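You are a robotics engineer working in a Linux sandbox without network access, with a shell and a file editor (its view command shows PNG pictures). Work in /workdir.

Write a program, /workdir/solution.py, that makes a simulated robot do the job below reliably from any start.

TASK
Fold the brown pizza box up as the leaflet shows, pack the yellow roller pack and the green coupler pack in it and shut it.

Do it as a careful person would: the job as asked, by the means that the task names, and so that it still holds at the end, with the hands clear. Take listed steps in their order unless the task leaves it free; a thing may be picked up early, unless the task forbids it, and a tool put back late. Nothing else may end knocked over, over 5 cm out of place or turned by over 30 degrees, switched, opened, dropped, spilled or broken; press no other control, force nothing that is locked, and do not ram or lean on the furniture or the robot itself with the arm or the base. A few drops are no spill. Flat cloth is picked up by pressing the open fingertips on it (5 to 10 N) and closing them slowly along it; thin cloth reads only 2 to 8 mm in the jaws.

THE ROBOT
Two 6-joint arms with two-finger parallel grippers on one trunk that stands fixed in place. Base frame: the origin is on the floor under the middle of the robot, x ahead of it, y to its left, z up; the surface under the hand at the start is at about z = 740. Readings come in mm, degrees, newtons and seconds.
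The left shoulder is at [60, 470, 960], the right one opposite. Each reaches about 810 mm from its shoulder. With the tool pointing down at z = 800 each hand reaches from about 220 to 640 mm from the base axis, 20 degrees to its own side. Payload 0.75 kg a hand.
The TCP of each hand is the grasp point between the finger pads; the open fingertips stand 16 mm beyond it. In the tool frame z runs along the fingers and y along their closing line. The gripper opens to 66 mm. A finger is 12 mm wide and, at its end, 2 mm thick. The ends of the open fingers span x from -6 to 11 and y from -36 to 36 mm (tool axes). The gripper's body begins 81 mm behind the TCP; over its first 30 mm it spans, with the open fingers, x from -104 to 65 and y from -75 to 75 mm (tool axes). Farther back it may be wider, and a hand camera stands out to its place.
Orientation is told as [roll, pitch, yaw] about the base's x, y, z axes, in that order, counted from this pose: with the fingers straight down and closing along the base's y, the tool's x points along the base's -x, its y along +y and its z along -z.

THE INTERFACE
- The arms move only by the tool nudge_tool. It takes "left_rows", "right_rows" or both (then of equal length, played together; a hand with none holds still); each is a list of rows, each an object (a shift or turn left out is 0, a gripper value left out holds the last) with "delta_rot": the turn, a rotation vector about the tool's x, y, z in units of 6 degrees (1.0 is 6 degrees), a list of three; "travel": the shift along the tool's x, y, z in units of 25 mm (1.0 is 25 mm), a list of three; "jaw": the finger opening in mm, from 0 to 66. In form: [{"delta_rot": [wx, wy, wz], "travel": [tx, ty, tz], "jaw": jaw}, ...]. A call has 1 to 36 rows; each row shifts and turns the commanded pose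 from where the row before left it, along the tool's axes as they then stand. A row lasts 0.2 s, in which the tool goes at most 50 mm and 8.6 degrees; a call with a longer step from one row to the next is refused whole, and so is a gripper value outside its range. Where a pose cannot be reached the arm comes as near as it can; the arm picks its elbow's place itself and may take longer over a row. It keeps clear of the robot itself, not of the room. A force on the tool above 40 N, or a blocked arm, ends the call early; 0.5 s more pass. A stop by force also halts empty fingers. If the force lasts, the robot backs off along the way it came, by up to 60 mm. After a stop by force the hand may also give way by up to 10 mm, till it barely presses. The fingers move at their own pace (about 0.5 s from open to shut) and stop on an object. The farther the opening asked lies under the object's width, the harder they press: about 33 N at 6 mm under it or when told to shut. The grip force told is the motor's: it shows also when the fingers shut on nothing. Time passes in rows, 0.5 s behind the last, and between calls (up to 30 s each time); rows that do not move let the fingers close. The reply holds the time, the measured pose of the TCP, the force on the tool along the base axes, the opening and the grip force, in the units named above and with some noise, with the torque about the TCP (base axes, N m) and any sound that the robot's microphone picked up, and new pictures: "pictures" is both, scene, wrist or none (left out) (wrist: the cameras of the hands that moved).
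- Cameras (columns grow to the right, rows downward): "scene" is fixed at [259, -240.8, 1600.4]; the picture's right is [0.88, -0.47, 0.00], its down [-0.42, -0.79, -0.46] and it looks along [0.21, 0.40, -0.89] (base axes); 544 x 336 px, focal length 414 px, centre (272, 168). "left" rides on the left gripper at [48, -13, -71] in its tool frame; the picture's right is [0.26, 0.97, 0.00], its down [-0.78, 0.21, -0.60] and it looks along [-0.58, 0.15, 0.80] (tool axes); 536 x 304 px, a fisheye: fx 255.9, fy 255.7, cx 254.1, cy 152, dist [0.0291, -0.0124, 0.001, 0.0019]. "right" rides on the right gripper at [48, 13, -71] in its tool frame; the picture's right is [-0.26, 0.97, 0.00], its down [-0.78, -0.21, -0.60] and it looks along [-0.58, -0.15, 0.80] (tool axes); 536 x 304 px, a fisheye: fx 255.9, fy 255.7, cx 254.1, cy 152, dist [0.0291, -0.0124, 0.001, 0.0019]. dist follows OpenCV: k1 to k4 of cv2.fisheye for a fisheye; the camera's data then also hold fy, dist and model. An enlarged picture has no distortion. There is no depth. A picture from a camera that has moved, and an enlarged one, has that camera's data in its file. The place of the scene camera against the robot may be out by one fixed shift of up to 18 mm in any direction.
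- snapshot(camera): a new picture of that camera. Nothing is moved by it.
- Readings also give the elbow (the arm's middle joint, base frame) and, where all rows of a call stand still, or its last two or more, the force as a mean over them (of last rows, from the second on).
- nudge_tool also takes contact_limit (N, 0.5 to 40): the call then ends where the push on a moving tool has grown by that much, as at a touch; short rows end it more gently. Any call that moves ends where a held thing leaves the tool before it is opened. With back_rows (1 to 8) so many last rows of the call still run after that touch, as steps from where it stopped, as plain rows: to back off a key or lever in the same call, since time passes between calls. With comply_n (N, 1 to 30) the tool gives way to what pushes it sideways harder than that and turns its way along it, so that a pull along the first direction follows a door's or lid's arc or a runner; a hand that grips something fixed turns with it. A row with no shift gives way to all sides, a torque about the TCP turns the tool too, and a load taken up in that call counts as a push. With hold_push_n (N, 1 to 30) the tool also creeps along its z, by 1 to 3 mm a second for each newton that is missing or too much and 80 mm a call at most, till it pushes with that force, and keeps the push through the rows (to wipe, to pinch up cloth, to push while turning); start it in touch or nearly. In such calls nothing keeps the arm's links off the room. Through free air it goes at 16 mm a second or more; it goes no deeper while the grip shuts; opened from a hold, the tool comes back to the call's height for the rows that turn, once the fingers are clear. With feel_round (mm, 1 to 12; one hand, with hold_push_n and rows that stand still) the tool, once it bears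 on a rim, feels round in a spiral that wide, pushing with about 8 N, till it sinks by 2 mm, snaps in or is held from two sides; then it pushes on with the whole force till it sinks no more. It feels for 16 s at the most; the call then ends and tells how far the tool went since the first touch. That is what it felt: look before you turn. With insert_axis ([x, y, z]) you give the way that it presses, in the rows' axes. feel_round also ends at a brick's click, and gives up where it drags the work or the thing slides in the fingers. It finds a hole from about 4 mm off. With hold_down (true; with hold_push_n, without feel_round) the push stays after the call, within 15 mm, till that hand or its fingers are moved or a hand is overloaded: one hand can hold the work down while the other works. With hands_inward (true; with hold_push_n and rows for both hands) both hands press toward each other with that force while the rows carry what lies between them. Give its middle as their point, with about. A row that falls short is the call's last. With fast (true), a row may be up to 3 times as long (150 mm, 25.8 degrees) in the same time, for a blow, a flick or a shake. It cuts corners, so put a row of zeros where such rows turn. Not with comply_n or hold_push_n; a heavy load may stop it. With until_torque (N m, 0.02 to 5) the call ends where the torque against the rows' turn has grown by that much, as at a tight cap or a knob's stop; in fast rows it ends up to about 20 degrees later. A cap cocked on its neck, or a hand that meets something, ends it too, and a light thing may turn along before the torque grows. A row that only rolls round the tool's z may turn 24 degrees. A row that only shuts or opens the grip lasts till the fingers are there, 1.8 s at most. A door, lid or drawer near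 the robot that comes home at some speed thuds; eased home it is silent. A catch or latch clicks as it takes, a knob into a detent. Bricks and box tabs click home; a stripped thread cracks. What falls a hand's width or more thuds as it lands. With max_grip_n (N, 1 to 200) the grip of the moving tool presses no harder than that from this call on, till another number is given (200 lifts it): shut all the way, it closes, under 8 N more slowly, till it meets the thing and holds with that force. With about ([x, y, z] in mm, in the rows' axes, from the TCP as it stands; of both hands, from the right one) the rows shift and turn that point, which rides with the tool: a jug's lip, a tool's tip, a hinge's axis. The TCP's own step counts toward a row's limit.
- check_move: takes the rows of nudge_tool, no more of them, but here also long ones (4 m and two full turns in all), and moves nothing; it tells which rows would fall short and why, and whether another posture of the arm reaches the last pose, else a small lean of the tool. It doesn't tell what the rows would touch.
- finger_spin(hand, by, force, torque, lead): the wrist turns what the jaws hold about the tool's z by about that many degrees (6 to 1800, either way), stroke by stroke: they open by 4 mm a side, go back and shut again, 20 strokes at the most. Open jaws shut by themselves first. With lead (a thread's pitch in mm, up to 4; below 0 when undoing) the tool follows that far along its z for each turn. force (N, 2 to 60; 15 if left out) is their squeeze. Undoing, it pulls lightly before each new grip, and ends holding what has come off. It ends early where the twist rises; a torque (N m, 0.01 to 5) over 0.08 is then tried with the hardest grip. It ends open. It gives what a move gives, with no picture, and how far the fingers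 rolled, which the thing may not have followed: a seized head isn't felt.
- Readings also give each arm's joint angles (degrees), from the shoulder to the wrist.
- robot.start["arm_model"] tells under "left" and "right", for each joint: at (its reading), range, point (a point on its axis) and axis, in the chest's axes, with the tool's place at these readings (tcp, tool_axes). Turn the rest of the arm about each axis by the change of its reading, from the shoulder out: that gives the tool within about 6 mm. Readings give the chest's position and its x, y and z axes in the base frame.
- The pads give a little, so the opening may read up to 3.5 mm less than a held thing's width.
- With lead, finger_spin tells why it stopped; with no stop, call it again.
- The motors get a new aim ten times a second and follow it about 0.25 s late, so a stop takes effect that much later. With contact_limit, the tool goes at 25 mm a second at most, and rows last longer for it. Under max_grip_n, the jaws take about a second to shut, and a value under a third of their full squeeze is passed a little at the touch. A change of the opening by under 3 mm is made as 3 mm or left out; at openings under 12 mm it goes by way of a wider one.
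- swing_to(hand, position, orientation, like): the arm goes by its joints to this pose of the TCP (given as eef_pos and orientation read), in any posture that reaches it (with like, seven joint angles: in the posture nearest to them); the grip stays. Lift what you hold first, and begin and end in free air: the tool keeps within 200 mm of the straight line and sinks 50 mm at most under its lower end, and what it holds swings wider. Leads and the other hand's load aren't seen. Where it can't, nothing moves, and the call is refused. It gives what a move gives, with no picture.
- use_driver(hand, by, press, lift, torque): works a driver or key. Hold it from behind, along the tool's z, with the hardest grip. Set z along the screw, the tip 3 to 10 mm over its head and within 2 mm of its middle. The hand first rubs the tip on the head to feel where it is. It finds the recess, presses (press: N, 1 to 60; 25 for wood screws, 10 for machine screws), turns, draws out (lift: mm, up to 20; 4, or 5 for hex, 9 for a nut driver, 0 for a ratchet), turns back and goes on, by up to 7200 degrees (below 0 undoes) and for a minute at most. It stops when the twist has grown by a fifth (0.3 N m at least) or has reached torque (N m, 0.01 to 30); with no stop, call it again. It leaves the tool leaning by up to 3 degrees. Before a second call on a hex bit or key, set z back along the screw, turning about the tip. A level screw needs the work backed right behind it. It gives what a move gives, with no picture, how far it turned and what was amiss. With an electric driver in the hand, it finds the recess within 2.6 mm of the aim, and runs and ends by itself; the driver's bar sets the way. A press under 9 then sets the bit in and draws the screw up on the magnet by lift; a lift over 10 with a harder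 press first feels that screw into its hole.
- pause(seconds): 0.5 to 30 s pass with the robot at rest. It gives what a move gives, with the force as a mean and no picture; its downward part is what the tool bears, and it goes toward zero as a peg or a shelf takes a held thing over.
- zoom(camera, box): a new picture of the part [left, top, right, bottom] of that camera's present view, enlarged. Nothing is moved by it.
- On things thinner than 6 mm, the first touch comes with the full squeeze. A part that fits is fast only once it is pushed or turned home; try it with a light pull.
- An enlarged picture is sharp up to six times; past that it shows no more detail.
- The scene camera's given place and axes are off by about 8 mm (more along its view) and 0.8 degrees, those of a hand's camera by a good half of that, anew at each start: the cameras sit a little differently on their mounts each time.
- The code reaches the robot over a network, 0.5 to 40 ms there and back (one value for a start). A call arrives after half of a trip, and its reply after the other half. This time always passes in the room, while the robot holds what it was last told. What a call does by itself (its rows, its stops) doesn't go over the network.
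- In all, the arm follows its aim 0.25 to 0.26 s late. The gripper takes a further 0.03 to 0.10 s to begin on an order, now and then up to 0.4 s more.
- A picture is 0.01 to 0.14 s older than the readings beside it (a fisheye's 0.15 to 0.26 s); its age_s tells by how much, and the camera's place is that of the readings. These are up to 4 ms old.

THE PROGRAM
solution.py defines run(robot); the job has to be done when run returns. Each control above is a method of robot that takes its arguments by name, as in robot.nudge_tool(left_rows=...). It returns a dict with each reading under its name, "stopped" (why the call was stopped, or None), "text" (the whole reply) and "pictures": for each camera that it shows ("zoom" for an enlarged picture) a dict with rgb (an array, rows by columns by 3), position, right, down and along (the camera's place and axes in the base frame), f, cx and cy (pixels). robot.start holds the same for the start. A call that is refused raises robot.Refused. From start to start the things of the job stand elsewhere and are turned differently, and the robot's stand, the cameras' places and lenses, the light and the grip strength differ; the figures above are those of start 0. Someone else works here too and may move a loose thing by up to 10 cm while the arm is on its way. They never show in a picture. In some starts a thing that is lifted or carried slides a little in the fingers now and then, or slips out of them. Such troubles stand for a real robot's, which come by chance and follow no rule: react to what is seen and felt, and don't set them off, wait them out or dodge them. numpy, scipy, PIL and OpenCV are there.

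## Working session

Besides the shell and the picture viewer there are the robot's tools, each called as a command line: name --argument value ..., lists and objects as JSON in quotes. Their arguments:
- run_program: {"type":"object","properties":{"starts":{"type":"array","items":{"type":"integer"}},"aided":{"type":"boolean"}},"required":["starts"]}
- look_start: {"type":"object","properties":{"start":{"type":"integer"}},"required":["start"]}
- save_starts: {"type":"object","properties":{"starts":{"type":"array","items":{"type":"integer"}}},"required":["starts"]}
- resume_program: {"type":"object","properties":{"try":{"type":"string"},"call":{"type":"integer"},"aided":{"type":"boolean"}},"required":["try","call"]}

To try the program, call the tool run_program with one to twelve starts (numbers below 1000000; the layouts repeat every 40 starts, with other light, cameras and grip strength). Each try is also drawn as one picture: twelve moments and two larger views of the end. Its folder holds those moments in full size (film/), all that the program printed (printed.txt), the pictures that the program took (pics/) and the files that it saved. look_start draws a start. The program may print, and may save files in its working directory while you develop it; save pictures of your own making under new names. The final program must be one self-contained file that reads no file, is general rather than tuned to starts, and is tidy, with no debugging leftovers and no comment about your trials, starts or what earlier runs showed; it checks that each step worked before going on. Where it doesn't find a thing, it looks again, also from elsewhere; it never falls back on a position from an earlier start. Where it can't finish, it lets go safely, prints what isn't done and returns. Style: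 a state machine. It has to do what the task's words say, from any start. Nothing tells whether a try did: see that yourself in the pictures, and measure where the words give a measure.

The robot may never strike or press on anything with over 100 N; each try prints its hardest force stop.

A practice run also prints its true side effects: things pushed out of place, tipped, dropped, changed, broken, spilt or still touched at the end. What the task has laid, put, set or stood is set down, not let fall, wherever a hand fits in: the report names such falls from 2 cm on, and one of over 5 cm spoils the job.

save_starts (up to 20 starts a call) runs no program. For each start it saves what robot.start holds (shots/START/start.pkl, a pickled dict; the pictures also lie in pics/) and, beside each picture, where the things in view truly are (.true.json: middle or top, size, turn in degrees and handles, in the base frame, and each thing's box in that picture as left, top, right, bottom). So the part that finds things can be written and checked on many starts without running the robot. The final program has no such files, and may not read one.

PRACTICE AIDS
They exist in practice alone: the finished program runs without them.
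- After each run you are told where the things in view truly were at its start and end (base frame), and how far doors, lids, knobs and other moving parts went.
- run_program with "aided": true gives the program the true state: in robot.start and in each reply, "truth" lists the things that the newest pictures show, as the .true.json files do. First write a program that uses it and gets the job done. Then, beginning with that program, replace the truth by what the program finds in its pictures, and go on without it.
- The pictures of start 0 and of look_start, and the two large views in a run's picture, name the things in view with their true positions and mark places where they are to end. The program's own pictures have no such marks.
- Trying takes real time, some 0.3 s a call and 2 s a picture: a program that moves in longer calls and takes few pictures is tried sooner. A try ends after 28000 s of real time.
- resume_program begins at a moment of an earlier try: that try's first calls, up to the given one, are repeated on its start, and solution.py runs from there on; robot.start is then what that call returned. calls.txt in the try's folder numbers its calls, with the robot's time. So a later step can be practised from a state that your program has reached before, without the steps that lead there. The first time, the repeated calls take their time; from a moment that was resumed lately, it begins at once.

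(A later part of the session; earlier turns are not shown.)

```bash
cd /workdir && cat src/i_hands.py src/j_job.py
```

```text
# ---------------------------------------------------------------- doing

class Hands:
    """The two hands at work on the box, and what is known of the box."""

    def __init__(self, robot):
        self.link = Link(robot)
        self.arms = self.link.arms
        self.sight = Sight(self.link, self.arms)
        self.planner = self.box = None

    # ------------------------------------------------------------ looking

    def look(self, outcome=None, creases=(), reach=110):
        """Bring the box's place up to date, and some creases, which are either as they were or as in an outcome."""
        guesses = [self.box] if outcome is None else [outcome, self.box]
        points = np.vstack([outline for box in guesses for outline in box.outlines()])
        cameras = ["scene"] + [arm.name for arm in self.arms if arm.resting()]
        views = [self.sight.close_up(name, points, 10) for name in cameras]
        if reach:
            guesses += [find_box(views, box, reach, 20)[0] for box in guesses]
        creeping = dict.fromkeys(("back", "lid"), 2.0) if self.box.slope() > 15 else {}
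        before = self.box
        seen, fitting = track(guesses, {"x": 3.0, "y": 3.0, "yaw": 1.5, **creeping, **dict.fromkeys(creases, 9.0)}, views)
        self.box = seen if len(views) == 3 or creases else self.box.placed(*seen.place)
        note("look", self, views, fitting, before, outcome, creases, reach)

    # ------------------------------------------------------------ coming and going

    def way(self, move):
        return [(self.box.frame() @ pose, gap) for pose, gap, _ in move.keys]

    def toward(self, direction):
        """A direction of the box frame in the base frame."""
        return np.asarray(direction, float) @ self.box.frame()[:3, :3].T

    def travel(self, arm, pose, gap=OPEN):
        arm.travel(self.planner.route(arm, self.box, pose, gap), gap)

    def hover(self, arm, move):
        """Take a hand to a move's first key; tells whether the box is still where it was."""
        before = self.box
        self.travel(arm, *self.way(move)[0])
        self.look()
        if self.box.distance(before) < 12:
            self.box = before
            return True
        self.park(arm)
        self.look()
        return False

    def come(self, arm, move):
        """Take a hand to a move's second key."""
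        self.travel(arm, *self.way(move)[0])
        self.play(arm, move, 1, 1, mm=14)
        arm.settle(2.0)

    def park(self, arm):
        if not arm.resting():
            self.travel(arm, arm.rest)
        arm.anchor(arm.command if arm.known else arm.rest)

    def withdraw(self, arm):
        """Let go of whatever a hand holds or presses on, draw it back along its fingers and park it."""
        if arm.resting():
            return None if arm.known else self.park(arm)
        if arm.jaw < 1 and arm.gap() > 35:
            with suppress(Failure):
                arm.move(shift(z=TABLE + 6 - apply(arm.goal(), tip())[2]) @ arm.goal(), mm=5, contact_limit=10)
        with suppress(Failure):
            arm.move(arm.goal(), max_grip_n=200)
            if arm.jaw < 30:
                arm.grip(max(34, arm.gap() + 9))
        with suppress(Failure):
            start = shift(z=10) @ arm.goal()
            backs = [start @ shift(z=-back) for back in (0, 20, 40, 60)]
            arm.move([pose for pose in backs if np.isfinite(arm.inverse(pose)).all()], mm=15)
        self.park(arm)

    def nudge(self, arm, by):
        """Stop pushing, and move a hand by a step of the box frame."""
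        arm.move(arm.goal())
        arm.move(shift(*self.toward(by)) @ arm.goal())

    def play(self, arm, move, first, last, push=(0, 0, 0), **options):
        """Go through a move's keys from one to another, with one push or one for each key of the move."""
        way, push = self.way(move), np.broadcast_to(push, (len(move.keys), 3))
        numbers = np.linspace(first, last, abs(last - first) + 1).round().astype(int)
        arm.move([way[k] for k in numbers], push=push[numbers], **options)
        note("play", self, arm, move, last)

    def insist(self, arm, move, most, at, stride=4, dwell=5, waits=0, **options):
        """Go through a move's keys and dwell at the last, pushing as much more as it takes to keep up with them.

        Where the fingertip falls far behind on the way, the keys wait for it, so many times at the most.
        """
        def push(key):
            return self.toward(move.forces[key] + more * move.onward[key])

        def adapt(key):
            onward = self.toward(move.onward[key])
            return np.clip(more + 0.7 * (arm.lag(at) @ onward) / (onward @ arm.softness(at) @ onward), -3, most)

        way, more = self.way(move), 0.0
        last, ends = len(way) - 1, np.array([apply(pose, tip(at)) for pose, _ in way])
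        for start in [*range(2, last + 1, stride)] + [last] * dwell:
            part = range(start, min(last + 1, start + stride))
            arm.move([way[k] for k in part], push=[push(k) for k in part], at=at, rest=2 * (start == last), **options)
            note("insist", self, arm, move, part[-1], more)
            while waits and part[-1] < last and arm.lag(at) @ self.toward(move.onward[start]) > 10:
                reached = 2 + np.linalg.norm(ends[2:] - apply(arm.pose(), tip(at)), axis=1).argmin()
                more, waits = adapt(reached), waits - 1
                arm.drag = np.tanh((arm.aim - arm.joints()) / 0.3)
                arm.move([arm.goal()] * 2, push=push(reached), at=at, rest=1)
                note("wait", self, arm, move, reached, more)
            more = adapt(part[-1])

    # ------------------------------------------------------------ holding and moving the box

    def press(self, arm, prop, push):
        """Put a hovering hand's fingertips down and press; returns the shift to where they meet the card."""
        level = arm.touch_down(self.way(prop)[1][0], 8)
        arm.bear_down(push)
        note("pressed", self, arm, level[2, 3])
        return level

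    def clasp(self, arm, move):
        """Shut the jaws on the panel that they stand astride."""
        arm.move((self.way(move)[2][0], 10.0), mm=4, rest=1)
        arm.grip(0, rows=4)
        note("gripped", self, arm)
        if not 0.8 < arm.gap() < 8:
            raise Failure(f"the jaws missed the {move.touches[0]}")

    def relocate(self, place):
        """Take the box toward a place: by a side wall if one stands, else by sliding it under the fingertips."""
        arm, move, places = self.planner.shifting(self.box, place)
        note("shift", self, arm, move, places)
        if not self.hover(arm, move):
            return
        way = [frame @ move.keys[-1][0] for frame in frames_of([self.box.place, *places[1:]])]
        if isinstance(move, Prop):
            level, run = self.press(arm, move, 15), (way[-1] - way[0])[:3, 3]
            arm.move(list(level @ way), mm=8, degrees=2.5, push=15 * (0.5 * run / max(10, np.linalg.norm(run)) - Z), rest=1)
        else:
            self.play(arm, move, 1, 1, mm=14)
            arm.settle(2.0)
            self.clasp(arm, move)
            arm.move([shift(z=2) @ pose for pose in way] + way[-1:], mm=10, degrees=3, rest=1)
            arm.settle(2.0)
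        note("shifted", self, arm)
        self.box = self.box.placed(*places[-1])
        self.withdraw(arm)
        self.look()

    def arrange(self, works, holds, arms=None):
        """Get the box to where one of some moves can be done, with the holder over it: the arm, move and hold."""
        for patience in range(0, 64, 8):
            place, arm, work, hold = self.planner.plan(self.box, works, holds, patience, arms)
            if place is not None:
                self.relocate(place)
            elif hold is None or self.hover(self.planner.other(arm), hold):
                return arm, work, hold
        raise Failure("the box does not get to where the hands reach it")

    def step(self, works, holds, act, creases=()):
        """Do one of some moves while the other hand holds the box, and look at what came of it."""
        arm, work, hold = self.arrange(works, holds)
        holder = self.planner.other(arm)
        try:
            self.press(holder, hold, hold.push)
            self.look(reach=0)
            arm.holder = holder
            act(arm, work, *hold.later)
        finally:
            arm.holder = None
            self.withdraw(arm)
            self.withdraw(holder)
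            outcome = work.outcome(self.box)
            self.look(outcome, [name for name in CREASES if name in (*work.creases, *creases) or outcome[name] != self.box[name]])

    # ------------------------------------------------------------ folding

    def catch(self, arm, move):
        """Put the fingertip on the table, push it against the edge and rock it in under."""
        at, inward = move.flip * OPEN / 2, self.toward(-move.outward)
        self.travel(arm, *self.way(move)[0])
        level = arm.touch_down(self.way(move)[1][0], 6, at)
        note("down", self, arm, level[2, 3])
        rocking = list(level @ self.box.frame() @ move.rocking)
        arm.move(rocking[0], mm=2, push=9 * inward - 5 * Z, at=at, rest=1)
        arm.move(rocking[1:3], degrees=2.5, push=11 * inward - 4 * Z, at=at)
        note("rock", self, arm)
        given = np.clip(-arm.lag(at) @ inward, -2, 7) * inward
        self.box = self.box.placed(*self.box.place + given)
        arm.move(shift(*given) @ rocking[3], degrees=2.5, push=11 * inward - 3 * Z, at=at)
        arm.move(shift(*given) @ rocking[4], mm=1.5, push=9 * inward, at=at)
        note("up", self, arm)

    def lift(self, arm, move):
        """Raise a panel from below, hold it beyond its place, and follow it back as it springs."""
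        (self.catch if move.lying else self.come)(arm, move)
        self.insist(arm, move, 12, move.flip * OPEN / 2, waits=4, mm=6)
        rest = sum(move.outcome(self.box)[name] for name in move.creases) - 5
        angles = [sum(box[name] for name in move.creases) for _, _, box in move.keys]
        key = max([2] + [k for k, angle in enumerate(angles) if angle < rest])
        self.play(arm, move, len(angles) - 1, key, mm=12, degrees=6)
        along = self.toward(move.outcome(self.box).local[move.creases[-1]][:3, :3] @ move.outward)
        arm.move(shift(*45 * along) @ arm.goal(), mm=12)

    def carry(self, arm, move):
        """Grip a panel, hold it beyond its place and bring it back."""
        self.come(arm, move)
        self.clasp(arm, move)
        self.play(arm, move, 2, move.peak, mm=12, degrees=6)
        self.link.call("pause", seconds=4)
        note("dwelt", self, arm)
        self.play(arm, move, move.peak + 1, len(move.keys) - 1, mm=12, degrees=6)

    def curl(self, arm, move):
        """Roll the inner wall over the ears, shut the jaws on the double wall and draw its tabs down into the floor."""
        def astride(gap, roll, depth=0.0):
            return self.box.frame() @ tool_at(outer - depth * Z, move.attitude(roll), move.flip * gap / 2)

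        clicks, (pose, width, _) = self.link.clicks, move.keys[-1]
        outer = np.r_[apply(pose, tip(move.flip * width / 2))[:2], 10.0]
        self.come(arm, move)
        self.insist(arm, move, 12, -move.flip * OPEN / 4, stride=2, dwell=2, mm=7)
        for gap, roll, jaw in ((27, 6, 23), (23, 3, 17), (18, 0, 12), (13, -3, 5), (9.7, -3, 0), (9.7, 0, 0)):
            arm.move((astride(gap, roll), jaw), rest=1)
            note("closing", self, arm)
        arm.grip(0, rows=5, max_grip_n=7)
        for depth, push in ((2, 5), (4, 10), (5, 15)):
            arm.move(astride(9.7, 0, depth), push=-push * Z, rest=1)
            note("drag", self, arm)
        arm.move(arm.goal(), rest=2, max_grip_n=200)
        arm.grip(30)
        if self.link.clicks > clicks:
            self.box, move.creases = move.locked(self.box), ()
        else:
            self.play(arm, move, len(move.keys) - 1, len(move.keys) // 2)

    def squeeze(self, arm, move):
        """Pin the lid on the table and press a wing down onto it for a while."""
        last, at = len(move.keys) - 1, -move.flip * OPEN / 3
        self.come(arm, move)
        self.play(arm, move, 2, move.pinned, push=-2 * Z, at=at, mm=12)
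        self.play(arm, move, move.pinned, move.pinned, push=-12 * Z, at=at, rest=2)
        self.play(arm, move, move.pinned + 1, last, push=-15 * Z, at=at, rest=2, degrees=3)
        self.link.call("pause", seconds=4)
        note("dwelt", self, arm)
        self.play(arm, move, last, move.pinned, push=-12 * Z, at=at, degrees=6)
        self.play(arm, move, move.pinned, 1, mm=14)

    def shut(self, arm, move, tuck):
        """One hand pushes the lid over and home; the holder lets go half way, and steers the flap in."""
        def push(start, end, most, dwell):
            self.insist(arm, move.leg(start, end), most, move.at, stride=2, dwell=dwell, mm=5)

        tucker, last, inward = self.planner.other(arm), len(tuck.keys) - 1, self.toward(4 * Y)
        self.come(arm, move)
        self.insist(arm, move, 3, move.at, dwell=1, mm=8)
        arm.holder = None
        self.nudge(tucker, (0, -25, 12))
        self.play(tucker, tuck, 0, 0, mm=14)
        tucker.settle(1.5)
        push(48, 67, 3, 1)
        self.play(tucker, tuck, 1, last - 2, push=np.outer(np.linspace(0, 1, last + 1), inward), mm=5, rest=1)
        for key, start in ((last - 1, 67), (last, 71)):
            self.play(tucker, tuck, key, key, push=inward, mm=5)
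            push(start, start + 4, 4, 0)
        push(75, 79, 4, 1)
        self.nudge(tucker, (0, -45, 15))
        push(79, 89, 9, 3)
        self.nudge(arm, (0, 6, 4))

    # ------------------------------------------------------------ packing

    def pack_view(self, name, arm=None):
        view = self.sight.from_hand(arm) if arm else self.sight.overview()
        view.pick_out(name, self.sight.greys[arm.name if arm else "scene"])
        return view

    def search(self, name):
        """A pack's rough place: from the cameras at rest, else from over the table."""
        views = [self.pack_view(name, arm) for arm in (None, *self.arms)]
        lookouts = [(arm, pose) for arm in self.arms[::-1] for pose in self.sight.lookouts(arm)]
        while True:
            pack, score = find_pack(views, name, np.array([400.0, -60.0]), 370)
            note("search", self, pack, score, views)
            if score > 0.75:
                return pack
            if not lookouts:
                raise Failure(f"the {name} is nowhere to be seen")
            arm, pose = lookouts.pop(0)
            self.travel(arm, pose)
            views.append(self.pack_view(name, arm))
            self.park(arm)

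    def inspect(self, arm, pack):
        """A pack's place as the hand over it sees it."""
        views = [self.pack_view(pack.name, arm)]
        seen, share = fit_pack(find_pack(views, pack.name, pack.place[:2], 120)[0], views)
        seen.place[2] -= 180 * round((seen.place[2] - pack.place[2]) / 180)
        note("inspect", self, seen, share, views)
        if share < 0.2:
            raise Failure(f"the {pack.name} is not under the hand")
        return seen

    def pick(self, arm, pack, choice):
        """Come down over a pack, looking again at each stop, and grip it lightly; returns its place."""
        key = 0
        for _ in range(6):
            move = Fetch.pick(self.box, pack, *choice)
            if not np.isfinite(self.planner.rate_move(arm, move, frames_of([self.box.place]))):
                raise Failure(f"the {pack.name} has to be taken another way")
            if key == 0:
                self.travel(arm, *self.way(move)[0])
            else:
                self.play(arm, move, 2, 2, mm=14, rest=1)
                arm.settle(1.5)
            if key == 1:
                break
            before, pack = pack, self.inspect(arm, pack)
            key = 0 if np.linalg.norm((pack.place - before.place)[:3]) > 30 else 1 if key else 2
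        else:
            raise Failure(f"the {pack.name} does not lie still")
        self.play(arm, move, 1, 1, mm=8, rest=1)
        arm.grip(0, rows=7, max_grip_n=10)
        note("gripped", self, arm)
        if abs(arm.gap() - pack.width) > 7:
            raise Failure(f"the jaws missed the {pack.name}")
        return pack

    def put(self, arm, pack, move):
        """Carry a gripped pack low over what lies between, and set it down in the box; returns its place."""
        end = self.box.frame() @ move.frame
        target = np.array([*end[:2, 3], np.arctan2(end[1, 0], end[0, 0]) / RAD, end[2, 3]])
        target[2] -= 360 * round((target[2] - pack.place[2]) / 360)
        card, way = apply(self.box.frame(), self.box.cloud), []
        for share in steps(0, 1, 20 / max(20, np.linalg.norm((target - pack.place)[:3]))):
            x, y, yaw, _ = pack.place + share * (target - pack.place)
            below = card[np.hypot(card[:, 0] - x, card[:, 1] - y) < 72, 2].max(initial=TABLE + 26)
            way.append(frame_at(x, y, yaw, max(below, TABLE + 26) + 12) @ move.grasp)
        arm.move(way + [shift(z=24) @ end @ move.grasp], mm=14, rest=1)
        arm.settle(1.5)
        arm.move(shift(z=-1) @ end @ move.grasp, mm=5, rest=2)
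        note("set", self, arm)
        arm.grip(move.keys[0][1], max_grip_n=200)
        self.play(arm, move, 0, 0, mm=12)
        arm.grip(OPEN)
        return self.inspect(arm, Pack(pack.name, target))


# ---------------------------------------------------------------- the job

def note(*words):
    pass


class Job(Hands):
    """The state machine: each state does one step of the leaflet, and what is seen after it picks the next state."""

    TRIES = 5
    STAGES = ("finding the blank", "raising the side walls and their ears", "rolling the front wall over",
              "folding the lid's wings and flap", "packing the packs", "shutting the lid")

    def __init__(self, robot):
        super().__init__(robot)
        self.packed, self.tries = [], Counter()

    def next_state(self):
        """The stage that the job is in, and the state to go to with what it works on; None when all is done."""
        def short(kind, least):
            return [name for name in CREASES if name.endswith(kind) and box[name] < least]

        box = self.box
        if self.planner is None:
            return 0, self.prepare
        if box["inner"] < 80:
            if short("wall", 83):
                return 1, self.raise_wall, *short("wall", 83)
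            if short("ear", 70):
                return 1, self.fold_ear, *short("ear", 70)
            return 2, self.raise_front if box["front"] < 40 else self.curl_front
        if box.slope() > 170:
            return None
        if short("wing", 85) and not short("wing", 52):
            return 3, self.press_wing, *short("wing", 85)
        if box.slope() < 40:
            return 3, self.raise_lid
        if short("wing", 52):
            return 3, self.bend_wing, *short("wing", 52)
        if box["flap"] < 50:
            return 3, self.bend_flap
        for name in Pack.SIZES:
            if name not in self.packed:
                return 4, self.stow, name
        return 5, self.shut_lid

    def run(self):
        while (state := self.next_state()) is not None:
            stage, action, *names = state
            self.tries[state] += 1
            if self.tries[state] > self.TRIES:
                print("Not done:", ", ".join(self.STAGES[stage:]))
                return
            note("state", self, state)
            try:
                action(*names)
            except Failure as trouble:
                print(f"While {self.STAGES[stage]}: {trouble}")
                note("trouble", self, trouble)
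                self.recover()
        print("The box is folded, packed and shut.")

    def recover(self):
        """Bring both hands to rest, and see where the box is."""
        if self.planner is not None:
            for arm in self.arms:
                with suppress(Failure):
                    self.withdraw(arm)
            self.look()

    # ------------------------------------------------------------ the states

    def find_blank(self):
        """The flat blank's rough place: from the scene camera, else from the hands."""
        anywhere = Box().placed(380, 110, 0)
        box, score = find_box([self.sight.overview()], anywhere, 250, 46)
        if score < 0.3:
            box, score = find_box([self.sight.from_hand(arm) for arm in self.arms], anywhere, 250, 46)
        if score < 0.3:
            raise Failure("the blank is nowhere to be seen")
        return box

    def prepare(self):
        """Find the blank, calibrate the arms and cameras on it, and map the table around it."""
        for arm in self.arms:
            arm.go(arm.rest, 270)
            arm.anchor(arm.rest)
        rough = self.find_blank()
        shots = {arm.name: self.sight.survey(arm, rough) for arm in self.arms}
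        if self.find_blank().distance(rough) > 14:
            raise Failure("the blank was moved while the hands looked at it")
        self.box, agreeing = self.sight.calibrate(rough, shots)
        fitting = [self.sight.align(name, self.box) for name in self.sight.lenses]
        note("prepared", self, agreeing, fitting, shots)
        if agreeing < 6 or min(fitting) < 30:
            raise Failure("the pictures of the blank do not agree")
        for name in self.sight.lenses:
            self.sight.note_backdrop(name, self.box)
        self.planner = Planner(self.arms, Room(self.box, [view for arm in self.arms for _, view in shots[arm.name]]))

    def raise_wall(self, *names):
        works = [move for name in names for move in Lift.wall(self.box, name, 156 if self.box[name] < 60 else 164)]
        self.step(works, Prop.on_floor(self.box), self.lift)

    def fold_ear(self, *names):
        works = [move for name in names for move in Carry.ear(self.box, name, 148 if self.box[name] < 50 else 155)]
        self.step(works, Prop.on_floor(self.box), self.carry)

    def raise_front(self):
        self.step(Lift.front(self.box), Prop.on_floor(self.box), self.lift)

    def curl_front(self):
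        self.step(Curl.all(self.box), Prop.on_floor(self.box), self.curl)

    def raise_lid(self):
        self.step(Lift.lid(self.box), Prop.all(self.box), self.lift)

    def bend_wing(self, *names):
        works = [move for name in names for move in Carry.wing(self.box, name, 125)]
        self.step(works, Prop.all(self.box), self.carry, ("back", "lid"))

    def press_wing(self, *names):
        works = [move for name in names for move in Squeeze.all(self.box, name, 161 if self.box[name] < 78 else 167)]
        self.step(works, Prop.all(self.box), self.squeeze, ("back", "lid"))

    def bend_flap(self):
        self.step(Carry.flap(self.box, 115), Prop.all(self.box), self.carry, ("back", "lid"))

    def stow(self, name):
        """Find a pack, take it and set it down in the box."""
        pack = self.search(name)
        arm, puts = self.planner.fetching(self.box, pack)
        _, put, _ = self.arrange(puts, [], [arm])
        pack = self.pick(arm, pack, put.choice)
        self.look()
        pack = self.put(arm, pack, put)
        self.withdraw(arm)
        self.look()
        if pack.lies_in(self.box):
            self.packed.append(name)

    def shut_lid(self):
        self.step(Shut.all(self.box), Tuck.holds(self.box), self.shut)


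def run(robot):
    Job(robot).run()
```

```bash
cd /workdir && cat src/d_see.py src/e_sight.py
```

```text
# ---------------------------------------------------------------- pictures

def sample(image, pixels):
    """Bilinear samples of an image; zero outside it."""
    grid = (pixels.reshape(-1, pixels.shape[-2], 2) - 0.5).astype(np.float32)
    return cv2.remap(image, grid, None, cv2.INTER_LINEAR).reshape(pixels.shape[:-1] + image.shape[2:])


def steepest_fall(image, pixels, normals, reach, usable=None):
    """For each pixel, where along its normal the image falls most steeply, and by how much."""
    offsets = np.arange(-reach - 1, reach + 1.01, 0.5)
    line = pixels[:, None] + offsets[None, :, None] * normals[:, None]
    along = normals[:, None, ::-1] * [1, -1]
    profile = sum(sample(image, line + k * along) for k in (-1, 0, 1)) / 3
    fall = profile[:, :-2] - profile[:, 2:]
    if usable is not None:
        good = sample(usable, line) > 0.99
        fall = fall * (good[:, :-2] & good[:, 2:] & good[:, [len(offsets) // 2]])
    best = np.clip(fall.argmax(axis=1), 1, fall.shape[1] - 2)
    a, b, c = (fall[np.arange(len(best)), best + k] for k in (-1, 0, 1))
    peak = offsets[best + 1] + 0.5 * np.clip(0.5 * (a - c) / np.minimum(a - 2 * b + c, -1e-6), -1, 1)
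    return pixels + peak[:, None] * normals, np.where((a > 0) & (c > 0), b, 0)


class View:
    """A picture, the pose of its camera (right, down, along) and how far that pose is trusted."""

    def __init__(self, picture, blind=None, doubt=(1.0, 0.2)):
        self.rgb = picture["rgb"].astype(np.float32)
        self.lens = {key: picture[key] for key in ("f", "fy", "cx", "cy", "dist") if key in picture}
        self.told = shift(*picture["position"])
        self.told[:3, :3] = Rotation.from_matrix(np.c_[picture["right"], picture["down"], picture["along"]]).as_matrix()
        self.pose = self.told
        self.doubt = np.repeat(doubt, 3)
        self.brightness = cv2.GaussianBlur(self.rgb.max(axis=2), (0, 0), 0.7)
        self.warmth = cv2.GaussianBlur(self.rgb[..., 0] - self.rgb[..., 2], (0, 0), 0.7)
        self.usable = np.ones_like(self.warmth) if blind is None else 1 - blind.astype(np.float32)
        self.evidence = self.rim_usable = self.contrast = self.grey = None

    def project(self, points, pose=None):
        x, y, z = np.moveaxis(apply(invert(self.pose if pose is None else pose), points), -1, 0)
        lens = self.lens
        if "dist" in lens:
            radius = np.hypot(x, y) + 1e-9
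            angle = np.minimum(np.arctan2(radius, z), 1.5)
            scale = angle * (1 + sum(k * angle ** (2 * n + 2) for n, k in enumerate(lens["dist"]))) / radius
        else:
            scale = 1 / np.maximum(z, 1.0)
        return np.stack([lens["cx"] + lens["f"] * scale * x, lens["cy"] + lens.get("fy", lens["f"]) * scale * y], -1)

    def rays(self, stride):
        """The directions in which the middles of square patches of an undistorted picture look."""
        v, u = (np.indices(np.array(self.warmth.shape) // stride) + 0.5) * stride
        lens = self.lens
        return unit(np.dstack([u - lens["cx"], v - lens["cy"], np.full(u.shape, lens["f"])]) @ self.pose[:3, :3].T)

    def normals(self, points, along, outward, pose=None):
        """The pixels of points on an edge, and the edge's outward normals there."""
        pixels = self.project(points, pose)
        normals = unit(self.project(points + 0.1 * along, pose) - pixels)[:, ::-1] * [1, -1]
        sense = np.sum(normals * (self.project(points + 0.1 * outward, pose) - pixels), axis=1, keepdims=True)
        return pixels, normals * np.sign(sense)

    def draw(self, outlines, pose=None):
        mask = np.zeros(self.warmth.shape, np.uint8)
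        corners = np.round(np.clip(self.project(np.vstack(outlines), pose) - 0.5, -2000, 2000) * 16).astype(np.int32)
        for polygon in np.split(corners, np.cumsum([len(outline) for outline in outlines])[:-1]):
            cv2.fillPoly(mask, [polygon], 1, shift=4)
        return mask

    def classify(self, card=None):
        """Rate each pixel from 1 (brown card) to -1 (table); dark grey things, as the arms, rate 0."""
        colour = self.warmth / (self.brightness + 8)
        lit = (self.usable > 0) & (self.brightness > 0.35 * np.percentile(self.brightness, 90))
        near = np.ones_like(lit) if card is None else cv2.dilate(card, np.ones((61, 61), np.uint8)) > 0
        if (lit & near).sum() < 2000:
            near = np.ones_like(lit)
        values = colour[lit & near]
        low, high = np.percentile(values, [8, 92])
        for _ in range(4):
            split = (low + high) / 2
            low, high = np.median(values[values <= split]), np.median(values[values >= split])
        high = max(high, low + 0.2)
        rating = np.clip((colour - (low + high) / 2) / (0.3 * (high - low)), -1, 1)
        table = np.percentile(self.brightness[lit & near & (rating < 0)], 70)
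        trust = np.clip((self.brightness / table - np.where(rating > 0, 0.12, 0.55)) / 0.15, 0, 1)
        coloured = self.rgb[..., 1] > 1.15 * self.rgb[..., 0] + 25
        self.evidence = (rating * trust * self.usable * ~coloured).astype(np.float32)
        dark = ((rating < 0) & (self.brightness < 0.4 * table)).astype(np.uint8)
        robot = cv2.dilate(cv2.morphologyEx(dark, cv2.MORPH_OPEN, np.ones((5, 5), np.uint8)), np.ones((7, 7), np.uint8))
        self.rim_usable = self.usable * (1 - robot)
        self.contrast = (high - low) * table
        self.grey = np.median(self.rgb[lit & near & (rating < -0.5)], axis=0)

    def pick_out(self, name, grey):
        """Rate each pixel from 1 (a pack's colour) to -1, given the table's colour; glare and deep shade rate 0."""
        rgb = cv2.GaussianBlur(self.rgb, (0, 0), 0.8)
        colour = rgb / (grey + np.clip((rgb[..., 1:2] - 235) / 20, 0, 1) * (grey.mean() - grey))
        red, green, blue = np.moveaxis(colour / (colour.max(axis=2, keepdims=True) + 0.02), 2, 0)
        if name.startswith("yellow"):
            rating = np.minimum((2 * green - red - blue - 0.24) / 0.06, (red - 0.85 * green) / 0.05)
        else:
            rating = (green - np.maximum(red, blue) - 0.11) / 0.06
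        plain = (rgb.min(axis=2) > 185) & (rgb[..., 1] > 248) | (colour.max(axis=2) < 0.2)
        self.evidence = np.float32(np.clip(rating, np.where(plain, 0, -1), 1) * self.usable)

    def overlap(self, outlines, pose=None):
        return float(self.evidence.ravel() @ self.draw(outlines, pose).ravel())

    def find_rim(self, box, pose, reach):
        """Match the box's visible rim samples with edges: their numbers, the edge pixels, normals and weights."""
        eye = pose[:3, 3]
        points, outward = box.rim(eye)
        along = np.cross(outward, box.panels()[RIM_OWNER, :3, 2])
        away = unit(np.cross(along, points - eye))
        steep = np.sum(away * outward, axis=1)
        behind = box.first_hit(eye, points + 3.5 * away * np.sign(steep)[:, None])
        clear = (box.first_hit(eye, points) > -2) & (behind > 12) & (abs(steep) > 0.15)
        numbers = np.flatnonzero(clear)
        if not len(numbers):
            return numbers, np.zeros((0, 2)), np.zeros((0, 2)), np.zeros(0)
        pixels, normals = self.normals(points[numbers], along[numbers], outward[numbers], pose)
        edges, fall = steepest_fall(self.warmth, pixels, normals, reach, self.rim_usable)
        found = fall > 0.08 * self.contrast
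        weights = np.where(np.isinf(behind[numbers]), 1.0, 0.5)
        return numbers[found], edges[found], normals[found], weights[found]


def descend(score, spreads, rounds=3):
    """Maximise a score from zero by searching each value in turn, over ever finer grids."""
    values, active = np.zeros(len(spreads)), np.flatnonzero(spreads)
    for fineness in 0.5 ** np.arange(rounds):
        for k in active:
            trials = [values + np.eye(len(values))[k] * step * spreads[k] * fineness
                      for step in (0, -0.4, 0.4, -0.8, 0.8, -1.2, 1.2, -1.8, 1.8, -2.4, 2.4)]
            values = max(trials, key=score)
    return values


def refine(box, spreads, views, start, reaches):
    """Fit the box and small twists of the cameras to the edges in the views.

    The unknowns are the box's values and six for each view; spreads and the views' doubts are their priors.
    Returns the unknowns, their information matrix and the share of the rim samples that fit.
    """
    prior = np.concatenate([spreads] + [view.doubt for view in views])
    active, count = np.flatnonzero(prior), len(spreads)

    def state(x):
        poses = [view.pose @ twist(x[count + 6 * k:count + 6 * k + 6]) for k, view in enumerate(views)]
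        return Box(box.values + x[:count]), poses

    def misses(x, matches):
        moved, poses = state(x)
        return np.concatenate([np.sum((view.project(moved.rim(pose[:3, 3])[0][numbers], pose) - edges) * normals, 1)
                               for view, pose, (numbers, edges, normals, _) in zip(views, poses, matches)])

    x = start.copy()
    for reach in reaches:
        moved, poses = state(x)
        matches = [view.find_rim(moved, pose, reach) for view, pose in zip(views, poses)]
        weights = np.concatenate([match[3] for match in matches])
        miss = misses(x, matches)
        slopes = np.array([(misses(x + np.eye(len(x))[k] * 0.01, matches) - miss) / 0.01 for k in active]).T
        step = np.zeros(len(active))
        for _ in range(4):
            trust = weights / (1 + ((miss + slopes @ step) / (reach / 4)) ** 2) / 0.7 ** 2
            information = (slopes.T * trust) @ slopes + np.diag(prior[active] ** -2.0)
            step = -np.linalg.solve(information, (slopes.T * trust) @ miss + x[active] / prior[active] ** 2)
        x[active] += step
    return x, information, int(np.sum(abs(miss + slopes @ step) < 0.8))


def locate_camera(view, box, search):
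    """The pose of a view's camera against the flat blank, its information matrix and the edges that fit."""
    outlines = box.outlines()
    view.classify(view.draw(outlines))

    def score(turns):
        return view.overlap(outlines, view.pose @ twist(np.r_[0, 0, 0, turns]))

    span = np.linspace(-search, search, 11)
    coarse = max((np.array([a, b, 0.0]) for a in span for b in span), key=score)
    turns = coarse + descend(lambda v: score(coarse + v), search * np.array([0.12, 0.12, 0.2]))
    fixed = np.zeros(len(box.values))
    x, information, fitting = refine(box, fixed, [view], np.r_[fixed, 0, 0, 0, turns], (14, 11, 8, 6, 4, 2.5, 2))
    return view.pose @ twist(x[-6:]), information, fitting


def finger_edges(gap):
    """The outlines of the fingers' ends as a hand camera sees them: points, directions along and outward."""
    rows = []
    for s in (-1, 1):
        y = s * (gap / 2 + 0.6)
        far, near = np.array([-0.333, s * 0.086, -1]), np.array([0.22, s * 0.377, -1])
        rows += [([TIP_X - TIP_HALF, y, TIP_Z] + d * far, far, (-1, -s, 0)) for d in np.arange(2, 40, 3)]
        rows += [([TIP_X + TIP_HALF, y, TIP_Z] + d * near, near, (1, 0.2 * s, 0.3)) for d in np.arange(2, 26, 2)]
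        rows += [((TIP_X + x, y, TIP_Z), X, (0, -s, 0.3)) for x in np.linspace(-4, 4, 6)]
    return [np.array(column, float) for column in zip(*rows)]


def match_fingers(view, brightness, told, gap):
    """Find the open fingers in a hand camera that is told to sit at a pose in the tool frame.

    Returns the camera's twist from there, and a function that gives the misses in pixels for any twist.
    """
    points, along, outward = finger_edges(gap)
    dark = -cv2.GaussianBlur(np.minimum(brightness, 110), (0, 0), 1.5)
    _, normals = view.normals(points, along, outward, told)
    shifts = np.mgrid[-16:16.1:1.5, -16:16.1:1.5, -20:20.1:2.5].reshape(3, -1).T
    pixels = view.project(points - shifts[:, None], told)
    score = (sample(dark, pixels - 3 * normals) - sample(dark, pixels + 3 * normals)).sum(axis=1)
    mount = np.r_[shifts[score.argmax()] @ told[:3, :3], 0, 0, 0]
    for reach in (5, 3, 2):
        pixels, normals = view.normals(points, along, outward, told @ twist(mount))
        edges, fall = steepest_fall(-brightness, pixels, normals, reach)

        def misses(v):
            return np.sum((view.project(points, told @ twist(v)) - edges) * normals, axis=1)[fall > 6]

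        mount = least_squares(lambda v: np.r_[misses(v) / 0.3, v[:3] / 8, v[3:] / 0.4], mount, loss="cauchy").x
    return mount, misses


def hidden_by_fingers(brightness):
    """The pixels of a hand camera that are dark in every picture: the fingers and the lens's rim."""
    dark = (brightness < 0.5 * np.median(brightness[:80])).astype(np.uint8)
    dark = cv2.morphologyEx(dark, cv2.MORPH_CLOSE, np.ones((25, 25), np.uint8))
    return cv2.dilate(dark, np.ones((7, 7), np.uint8)) > 0


def find_shape(views, shapes, middle, height, reach, cell, size):
    """The best of some shapes, each a list of outlines around a middle, over all shifts up to some size.

    Returns its number, its shift and a score, for which a view that shows the shape whole gives up to 1.
    """
    span = np.arange(-reach - size * cell / 2, reach + size * cell / 2 + 1, cell)
    plane = np.stack([*np.meshgrid(middle[0] + span, middle[1] + span), np.full((len(span),) * 2, height)], axis=-1)
    seen, best = [sample(view.evidence, view.project(plane)) for view in views], (-np.inf,)
    for number, outlines in enumerate(shapes):
        scores = 0
        for view, evidence in zip(views, seen):
            eye, shape = view.pose[:3, 3], np.zeros((size, size), np.uint8)
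            for outline in outlines:
                shadow = eye + (outline - eye) * (height - eye[2]) / (outline[:, 2:] - eye[2])
                cv2.fillPoly(shape, [np.round((shadow[:, :2] - middle) / cell + size / 2).astype(np.int32)], 1)
            template = np.float32(3.0 * shape - 2.0 * cv2.dilate(shape, np.ones((9, 9), np.uint8)))
            scores = scores + cv2.matchTemplate(evidence, template, cv2.TM_CCORR) / max(1.0, abs(template).sum())
        _, score, _, cells = cv2.minMaxLoc(scores)
        best = max(best, (score, number, cells))
    return best[1], cell * np.array(best[2]) - reach, best[0]


def find_box(views, box, reach, turns):
    """The box's place in some views, from its shape, and the score for it."""
    for view in views:
        view.classify(view.draw(box.outlines()) if reach < 200 else None)
    yaws = box["yaw"] + np.arange(-turns, turns + 0.1, 2)
    shapes = [box.placed(*box.place[:2], yaw).outlines() for yaw in yaws]
    number, moved, score = find_shape(views, shapes, box.place[:2], TABLE + CARD, reach, 5.0, 170)
    return box.placed(*box.place[:2] + moved, yaws[number]), score


def find_pack(views, name, middle, reach):
    """A pack's place in some views that have it picked out, and the score for it."""
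    packs = [Pack(name, (*middle, yaw, TABLE + 6)) for yaw in range(-90, 90, 10)]
    number, moved, score = find_shape(views, [pack.outlines() for pack in packs], middle, TABLE + 20, reach, 2.0, 70)
    return Pack(name, packs[number].place + (*moved, 0, 0)), score


# ---------------------------------------------------------------- cameras and calibration

LEDGE, LEDGE_TOP = 183.0, 93.0      # the front and the height of the robot's platform, which overhangs the table


def hidden(eye, rays, spheres):
    """Which rays from an eye meet one of some spheres, each a row of its middle and its radius."""
    middles = spheres[:, :3] - eye
    return (rays @ middles.T > np.sqrt(np.maximum(1.0, np.sum(middles ** 2, axis=1) - spheres[:, 3] ** 2))).any(axis=-1)


class Sight:
    """The three cameras, and their calibration together with the arms on the flat blank."""

    WORK = np.mgrid[240:561:40, -120:481:40, TABLE + 20:TABLE + 21].reshape(3, -1).T

    def __init__(self, link, arms):
        self.link, self.arms = link, arms
        self.lenses = {name: View(picture) for name, picture in link.state["pictures"].items()}
        self.fixes = dict.fromkeys(self.lenses, np.eye(4))      # corrections for the cameras, the hands at rest
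        self.greys = {}                                         # the table's colour in each camera
        self.backdrops = {}                                     # for each camera, a view and what could pass for card
        for arm in arms:
            arm.rest = self.rest_pose(arm)

    def rest_pose(self, arm):
        """A pose beside the work in which the hand's camera sees it, and the arm hides little from the scene camera."""
        eye, middle, best = self.lenses["scene"].told[:3, 3], np.array([380.0, 170.0, TABLE]), (np.inf,)
        for swing, reach, height, roll in product(range(-30, 81, 10), (200, 260, 320), (400, 450), (0, 180)):
            wrist = apply(shift(*arm.shoulder[:2], TABLE + height) @ turn(Z, -arm.side * swing), reach * X)
            along = unit(middle - wrist)
            right = unit(np.cross(along, Z))
            camera = np.eye(4)
            camera[:3, :3] = np.c_[right, np.cross(along, right), along]
            attitude = (camera @ turn(Z, roll) @ turn(X, -13) @ invert(arm.camera))[:3, :3]
            pose = shift(*wrist + HAND * attitude[:, 2])
            pose[:3, :3] = attitude
            strain = arm.strain(pose[None])
            if np.isfinite(strain) and pose[2, 3] > TABLE + 270 and 230 < pose[0, 3] < 430:
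                joints = [frame[:3, 3] for frame in arm.chain(arm.inverse(pose))]
                links = np.vstack([np.linspace((*a, 50), (*b, 50), 12) for a, b in zip(joints[1:], joints[2:])])
                share = hidden(eye, unit(self.WORK - eye), links).mean()
                inward = max(0.0, 420 + arm.side * (pose[1, 3] - middle[1]))
                best = min(best, (100 * share + strain / 3 + inward / 15 + np.linalg.norm(wrist - middle) / 60, pose.tolist()))
        return np.array(best[1])

    def correction(self, name):
        """The motion that takes a camera's told pose to its true one."""
        for arm in self.arms:
            if arm.name == name:
                return self.fixes[name] @ arm.eye(arm.pose()) @ invert(arm.reading() @ arm.camera)
        return self.fixes[name]

    def placed(self, view, name):
        """An undistorted view with its true pose, and without the pixels that the robot may hide."""
        view.pose = self.correction(name) @ view.told
        eye, rays = view.pose[:3, 3], view.rays(4)
        covered = eye[0] + rays[..., 0] * (eye[2] - TABLE - LEDGE_TOP) / np.maximum(-rays[..., 2], 0.01) < LEDGE + 3
        for arm in self.arms:
            if arm.name == name:
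                covered |= sample(np.float32(arm.blind), self.lenses[name].project(eye + 100 * rays, view.pose)) > 0
            else:
                covered |= hidden(eye, rays, arm.limbs())
        view.usable = cv2.resize(np.float32(~covered), view.warmth.shape[::-1], interpolation=cv2.INTER_NEAREST)
        return view

    def overview(self):
        return self.placed(View(self.link.call("snapshot", camera="scene")["pictures"]["scene"]), "scene")

    def close_up(self, name, points, margin=15):
        """An enlarged picture that holds these points, from the scene camera or from a hand at rest."""
        lens = self.lenses[name]
        told = {arm.name: arm.reading() @ arm.camera for arm in self.arms}.get(name, lens.told)
        pixels = lens.project(points, self.correction(name) @ told)
        size = np.array(lens.warmth.shape[::-1], float)
        low, high = np.clip([pixels.min(axis=0) - margin, pixels.max(axis=0) + margin], 0, size)
        span = size * np.clip(((high - low) / size).max(), 1 / 6, 1 if name == "scene" else 0.75)
        corner = np.clip((low + high - span) / 2, 0, size - span)
        reply = self.link.call("zoom", camera=name, box=[*corner.tolist(), *(corner + span).tolist()])
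        view = self.placed(View(reply["pictures"]["zoom"], doubt=(0.3, 0.02) if name == "scene" else (0.6, 0.1)), name)
        if name in self.backdrops:
            whole, brown = self.backdrops[name]
            view.usable *= sample(brown, whole.project(view.pose[:3, 3] + 700 * view.rays(1))) < 0.5
        return view

    def from_hand(self, arm):
        view = View(self.link.call("snapshot", camera=arm.name)["pictures"][arm.name], arm.blind, doubt=(1.2, 0.3))
        view.pose = arm.eye(arm.pose())
        return view

    def viewpoints(self, arm, box, count):
        """Tool poses over the blank that show much of its rim and differ as much as can be in the joints."""
        lens = self.lenses[arm.name]
        height, width = lens.warmth.shape
        rim = box.rim(apply(box.frame(), 500 * Z))[0]
        rim = rim[np.isinf(box.first_hit(apply(box.frame(), 5000 * Z), rim + 5 * box.rim(Z)[1]))]
        random, found = np.random.default_rng(0), []
        for _ in range(2500):
            point = apply(box.frame(), random.uniform((-110, -270, 60), (50, 280, 130)))
            toward = np.arctan2(*(arm.shoulder - point)[1::-1]) / RAD
            pose = tool_at(point, leaning(toward + random.uniform(-70, 70), random.uniform(0, 35), random.uniform(0, 360)))
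            q = arm.inverse(pose)
            if not (32 < q[2] < 145 and 25 < q[4] < 115 and abs(q[5]) < 135 and q[1] < 66 and point[0] > 255):
                continue
            x, _, z = apply(pose, hand_points(OPEN)).T
            if (x - 0.3 * (z - TABLE)).max() > rim[:, 0].max() - 30 or ((x < 215) & (z < TABLE + 130)).any():
                continue
            u, v = lens.project(rim, arm.eye(pose)).T
            near = np.linalg.norm(rim - point, axis=1) < 300
            seen = near & (u > 30) & (u < width - 30) & (v > 15) & (v < 0.55 * height + 0.35 * abs(u - width / 2))
            found.append((seen.sum(), q))
        if len(found) < 3 * count:
            raise Failure(f"the {arm.name} hand cannot get a view of the blank")
        found.sort(key=lambda item: -item[0])
        pool = np.array([q for _, q in found[:max(3 * count, len(found) // 3)]])
        scaled, chosen = pool / [12, 12, 20, 15, 15, 50], [0]
        while len(chosen) < count:
            chosen.append(np.linalg.norm(scaled[:, None] - scaled[chosen], axis=2).min(axis=1).argmax())
        first = arm.raised(pool[0], 190)
        return [arm.forward(q) for q in [first, *sorted(pool[chosen], key=lambda q: q[5])]]

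    @staticmethod
    def lookouts(arm):
        """Tool poses from which a hand sees the table's near edge, its middle and its far side."""
        y = {"left": 300, "right": -150}[arm.name]
        return [shift(x, y, TABLE + 220) @ turn(Y, pitch) @ DOWN for x, pitch in ((280, 15), (330, -5), (390, -28))]

    def survey(self, arm, box, count=10):
        """Pictures of the blank from a hand, each with the joint readings."""
        shots = []
        for pose in self.viewpoints(arm, box, count) + self.lookouts(arm):
            arm.go(pose, 60)
            shots.append((arm.joints() - arm.offset, self.from_hand(arm)))
        arm.go(arm.rest, 130)
        arm.anchor(arm.rest)
        return shots

    def fit_arms(self, box, sightings, fingers):
        """Fit joint offsets, camera mounts and the blank's place to the cameras' poses over the blank."""
        def misses(x):
            frame = box.placed(*x[24:]).frame()
            parts = [(x[24:] - start[24:]) / [40, 40, 4]]
            for arm, (offset, mount) in zip(self.arms, x[:24].reshape(2, 2, 6)):
                parts += [offset / 2.0, mount / np.repeat([7.0, 0.6], 3), fingers[arm.name](mount) / 2.0]
                seat = arm.camera @ twist(mount)
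                parts += [weight @ untwist(invert(frame @ camera) @ arm.forward(q + offset) @ seat)
                          for q, camera, weight in sightings[arm.name]]
            return np.concatenate(parts)

        start = np.r_[np.ravel([(arm.offset, arm.mount) for arm in self.arms]), box.values[:3]]
        x = least_squares(misses, start, loss="cauchy", f_scale=2.5, max_nfev=25).x
        for arm, (offset, mount) in zip(self.arms, x[:24].reshape(2, 2, 6)):
            arm.aim, arm.offset, arm.mount = arm.aim + offset - arm.offset, offset, mount
        return box.placed(*x[24:])

    def calibrate(self, box, shots):
        """Calibrate the arms from their surveys; returns the blank's place and how many pictures agree."""
        fingers, sightings = {}, {arm.name: [] for arm in self.arms}
        for arm in self.arms:
            views = [view for _, view in shots[arm.name]]
            brightness = np.percentile([view.brightness for view in views], 75, axis=0).astype(np.float32)
            arm.blind = hidden_by_fingers(brightness)
            arm.mount, fingers[arm.name] = match_fingers(views[0], brightness, arm.camera, arm.gap())
        for thorough in (False, True):
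            for arm in self.arms:
                kept = sightings[arm.name] = []
                for q, view in shots[arm.name]:
                    view.usable = 1 - arm.blind.astype(np.float32)
                    view.pose, view.doubt = arm.eye(arm.forward(q + arm.offset)), np.repeat([20.0, 5.0], 3)
                    search = 2 if thorough else 6 if len(kept) > 1 else 16
                    camera, information, fitting = locate_camera(view, box, search)
                    if fitting >= 35:
                        spread = np.linalg.inv(information) * 4 + np.diag(np.repeat([1.0, 0.25], 3) ** 2)
                        kept.append((q, invert(box.frame()) @ camera, np.linalg.cholesky(np.linalg.inv(spread)).T))
                        if not thorough and len(kept) in (1, 2, 4):
                            box = self.fit_arms(box, sightings, fingers)
                box = self.fit_arms(box, sightings, fingers)
        for arm in self.arms:
            for q, view in shots[arm.name]:
                view.pose = arm.eye(arm.forward(q + arm.offset))
        self.errors = {arm.name: np.array([weight @ untwist(invert(box.frame() @ camera) @ arm.eye(arm.forward(q + arm.offset)))
                                           for q, camera, weight in sightings[arm.name]]) for arm in self.arms}
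        return box, min(int(np.sum(np.linalg.norm(e.reshape(-1, 6), axis=1) < 5)) for e in self.errors.values())

    def align(self, name, box):
        """Correct a camera's pose so that it sees the flat blank where the hands do; returns the edges that fit."""
        for search in (4.0 if name == "scene" else 1.5, 0.3):
            view = self.close_up(name, np.vstack(box.outlines()), margin=8 + 6 * search)
            view.doubt = np.repeat([20.0, 1.0] if name == "scene" else [2.0, 0.6], 3)
            camera, _, fitting = locate_camera(view, box, search)
            self.fixes[name], self.greys[name] = camera @ invert(view.pose) @ self.fixes[name], view.grey
        return fitting

    def note_backdrop(self, name, box):
        """Mark the other brown things that a camera sees, so that they are not taken for the box later on."""
        view = self.overview() if name == "scene" else self.from_hand(self.arms[name == "right"])
        view.pose = self.correction(name) @ view.told
        card = view.draw(box.outlines())
        view.classify(card)
        brown = np.float32((view.evidence > 0) & (cv2.dilate(card, np.ones((9, 9))) == 0))
        brown = cv2.morphologyEx(brown, cv2.MORPH_OPEN, np.ones((3, 3)))
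        self.backdrops[name] = view, cv2.dilate(brown, np.ones((7, 7)))


def track(guesses, spreads, views):
    """The box that fits the views best, within spreads (by name) of one of some guesses, and the edges that fit."""
    spreads = np.array([spreads.get(name, 0.0) for name in Box.NAMES])

    def score(box, change):
        outlines = Box(box.values + change).outlines()
        return sum(view.overlap(outlines) for view in views) - 12 * np.sum((change / np.maximum(spreads, 1e-9)) ** 2)

    for view in views:
        view.classify(view.draw(guesses[0].outlines()))
    fits = [(box, descend(lambda change: score(box, change), spreads)) for box in guesses]
    box, change = max(fits, key=lambda fit: score(*fit))
    x, information, fitting = refine(box, spreads, views, np.r_[change, np.zeros(6 * len(views))], (7, 5, 3, 2))
    track.doubts = dict(zip(np.array(Box.NAMES)[spreads > 0], np.sqrt(np.diag(np.linalg.inv(information)))))
    return Box(box.values + x[:len(spreads)]), fitting


def fit_pack(pack, views):
    """The pack that covers its colour best in some views, near a given one, and the least share that it covers."""
    def shapes(change):
        return Pack(pack.name, pack.place + change).outlines()

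    fits = []
    for height in TABLE + np.array([0, 4, 9, 14, 20, 26]):
        rays = [pack.frame()[:3, 3] - view.pose[:3, 3] for view in views]
        start = (height - pack.place[3]) * np.insert(np.mean([ray / ray[2] for ray in rays], axis=0), 2, 0)
        change = start + descend(lambda v: sum(view.overlap(shapes(start + v)) for view in views), np.array([2.5, 2.5, 3, 0]))
        fits.append((sum(view.overlap(shapes(change)) for view in views), change.tolist()))
    change = np.array(max(fits)[1])
    share = min(view.overlap(shapes(change)) / max(1.0, np.sum(view.draw(shapes(change)) * view.usable)) for view in views)
    return Pack(pack.name, pack.place + change), share
```

```bash
cd /workdir && grep -n "robot's body" runs/073*/log.txt | head -5; grep -rn "check_move" runs/*/calls.txt | head -3; cat ed.py; cat t18.py | head -50
```

```text
runs/073_start0/log.txt:95:  ! 408 nudge_tool right hand out of reach, approached as far as the arm can: row 11 (row 11: the arm would meet the robot's body; short by 3.0 mm and 2.0 degrees)
runs/073_start0/log.txt:97:  ! 409 nudge_tool right hand out of reach, approached as far as the arm can: row 1 (row 1: the arm would meet the robot's body; short by 9.0 mm and 3.0 degrees)
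runs/073_start0/log.txt:112:  ! 471 nudge_tool right hand out of reach, approached as far as the arm can: row 11 (row 11: the arm would meet the robot's body; short by 3.0 mm and 2.0 degrees)
runs/073_start0/log.txt:114:  ! 472 nudge_tool right hand out of reach, approached as far as the arm can: row 1 (row 1: the arm would meet the robot's body; short by 11.0 mm and 4.0 degrees)
runs/004_start6/calls.txt:46:46 33.3 s check_move
runs/004_start6/calls.txt:47:47 33.3 s check_move
runs/015_start6/calls.txt:4:4 4.9 s check_move
def edit(p,pairs):
    p='/workdir/'+p; s=open(p).read()
    for a,b in pairs:
        assert s.count(a)==1,(p,a,s.count(a))
        s=s.replace(a,b)
    open(p,'w').write(s)
def cut(p,a,b,new):
    p='/workdir/'+p; s=open(p).read(); i=s.index(a); j=s.index(b,i) if b else len(s)
    open(p,'w').write(s[:i]+new+s[j:])
"""the whole plan, offline"""
from lab import *
import lab, util
rooms=pickle.load(open('rooms.pkl','rb')); OUT=[]
def nt(tag,job,*a):
    if tag=='plan': nt.cost=a[0][0]
M.note=nt
class R:
    Refused=KeyError
    def __init__(s,i): s.start=util.start(i)
class Sim(Job):
    def relocate(s,place):
        arm,move,places=s.planner.shifting(s.box,place); s.box=s.box.placed(*places[-1]+np.random.randn(3)*((4,4,2.5) if isinstance(move,Prop) else (2,2,1)))
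        OUT.append(('slide' if isinstance(move,Prop) else '')+str(tuple(places[-1].round().astype(int).tolist())).replace(' ',''))
    def hover(s,arm,move): return True
    def step(s,works,holds,act,creases=()):
        arm,work,hold=s.arrange(works,holds); s.box=work.outcome(s.box); OUT.append(f"{abbr(work.creases[0])}:{arm.name[0]}{nt.cost:.0f}")
        if isinstance(work,Carry) and 'ear' in work.creases[0]: s.box=s.box.folded({work.creases[0]:83})
    def stow(s,name):
        t=s.T[name]; pack=Pack(name,(*t['centre'][:2],(t['yaw']+90)%180-90,749)); arm,puts=s.planner.fetching(s.box,pack); s.arrange(puts,[],[arm]); s.packed.append(name); OUT.append(f"{name[0]}:{arm.name[0]}{nt.cost:.0f}")
    def recover(s): raise Stop
def sim(i):
    job=Sim(R(i)); job.T=util.truth(i); room=Room.__new__(Room); place,room.table,h=rooms[i]; room.heights=dict(h); cloth=np.float32(h[0]==60)*60; room.heights[0]=np.maximum(h[0]-cloth,-room.grown(-room.grown(cloth,10),25)); job.box=Box().placed(*place); job.planner=Planner(job.arms,room); OUT.clear(); t=time.time(); np.random.seed(i)
    import io,contextlib
    with contextlib.redirect_stdout(io.StringIO()) as f:
        try: job.run()
        except Stop: pass
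    print(i,place.astype(int),' '.join(OUT),'' if 'packed and shut' in f.getvalue() else 'XXX '+f.getvalue().strip(),round(time.time()-t),flush=True); return job
if __name__=='__main__':
    for i in map(int,sys.argv[1:]): sim(i)
```

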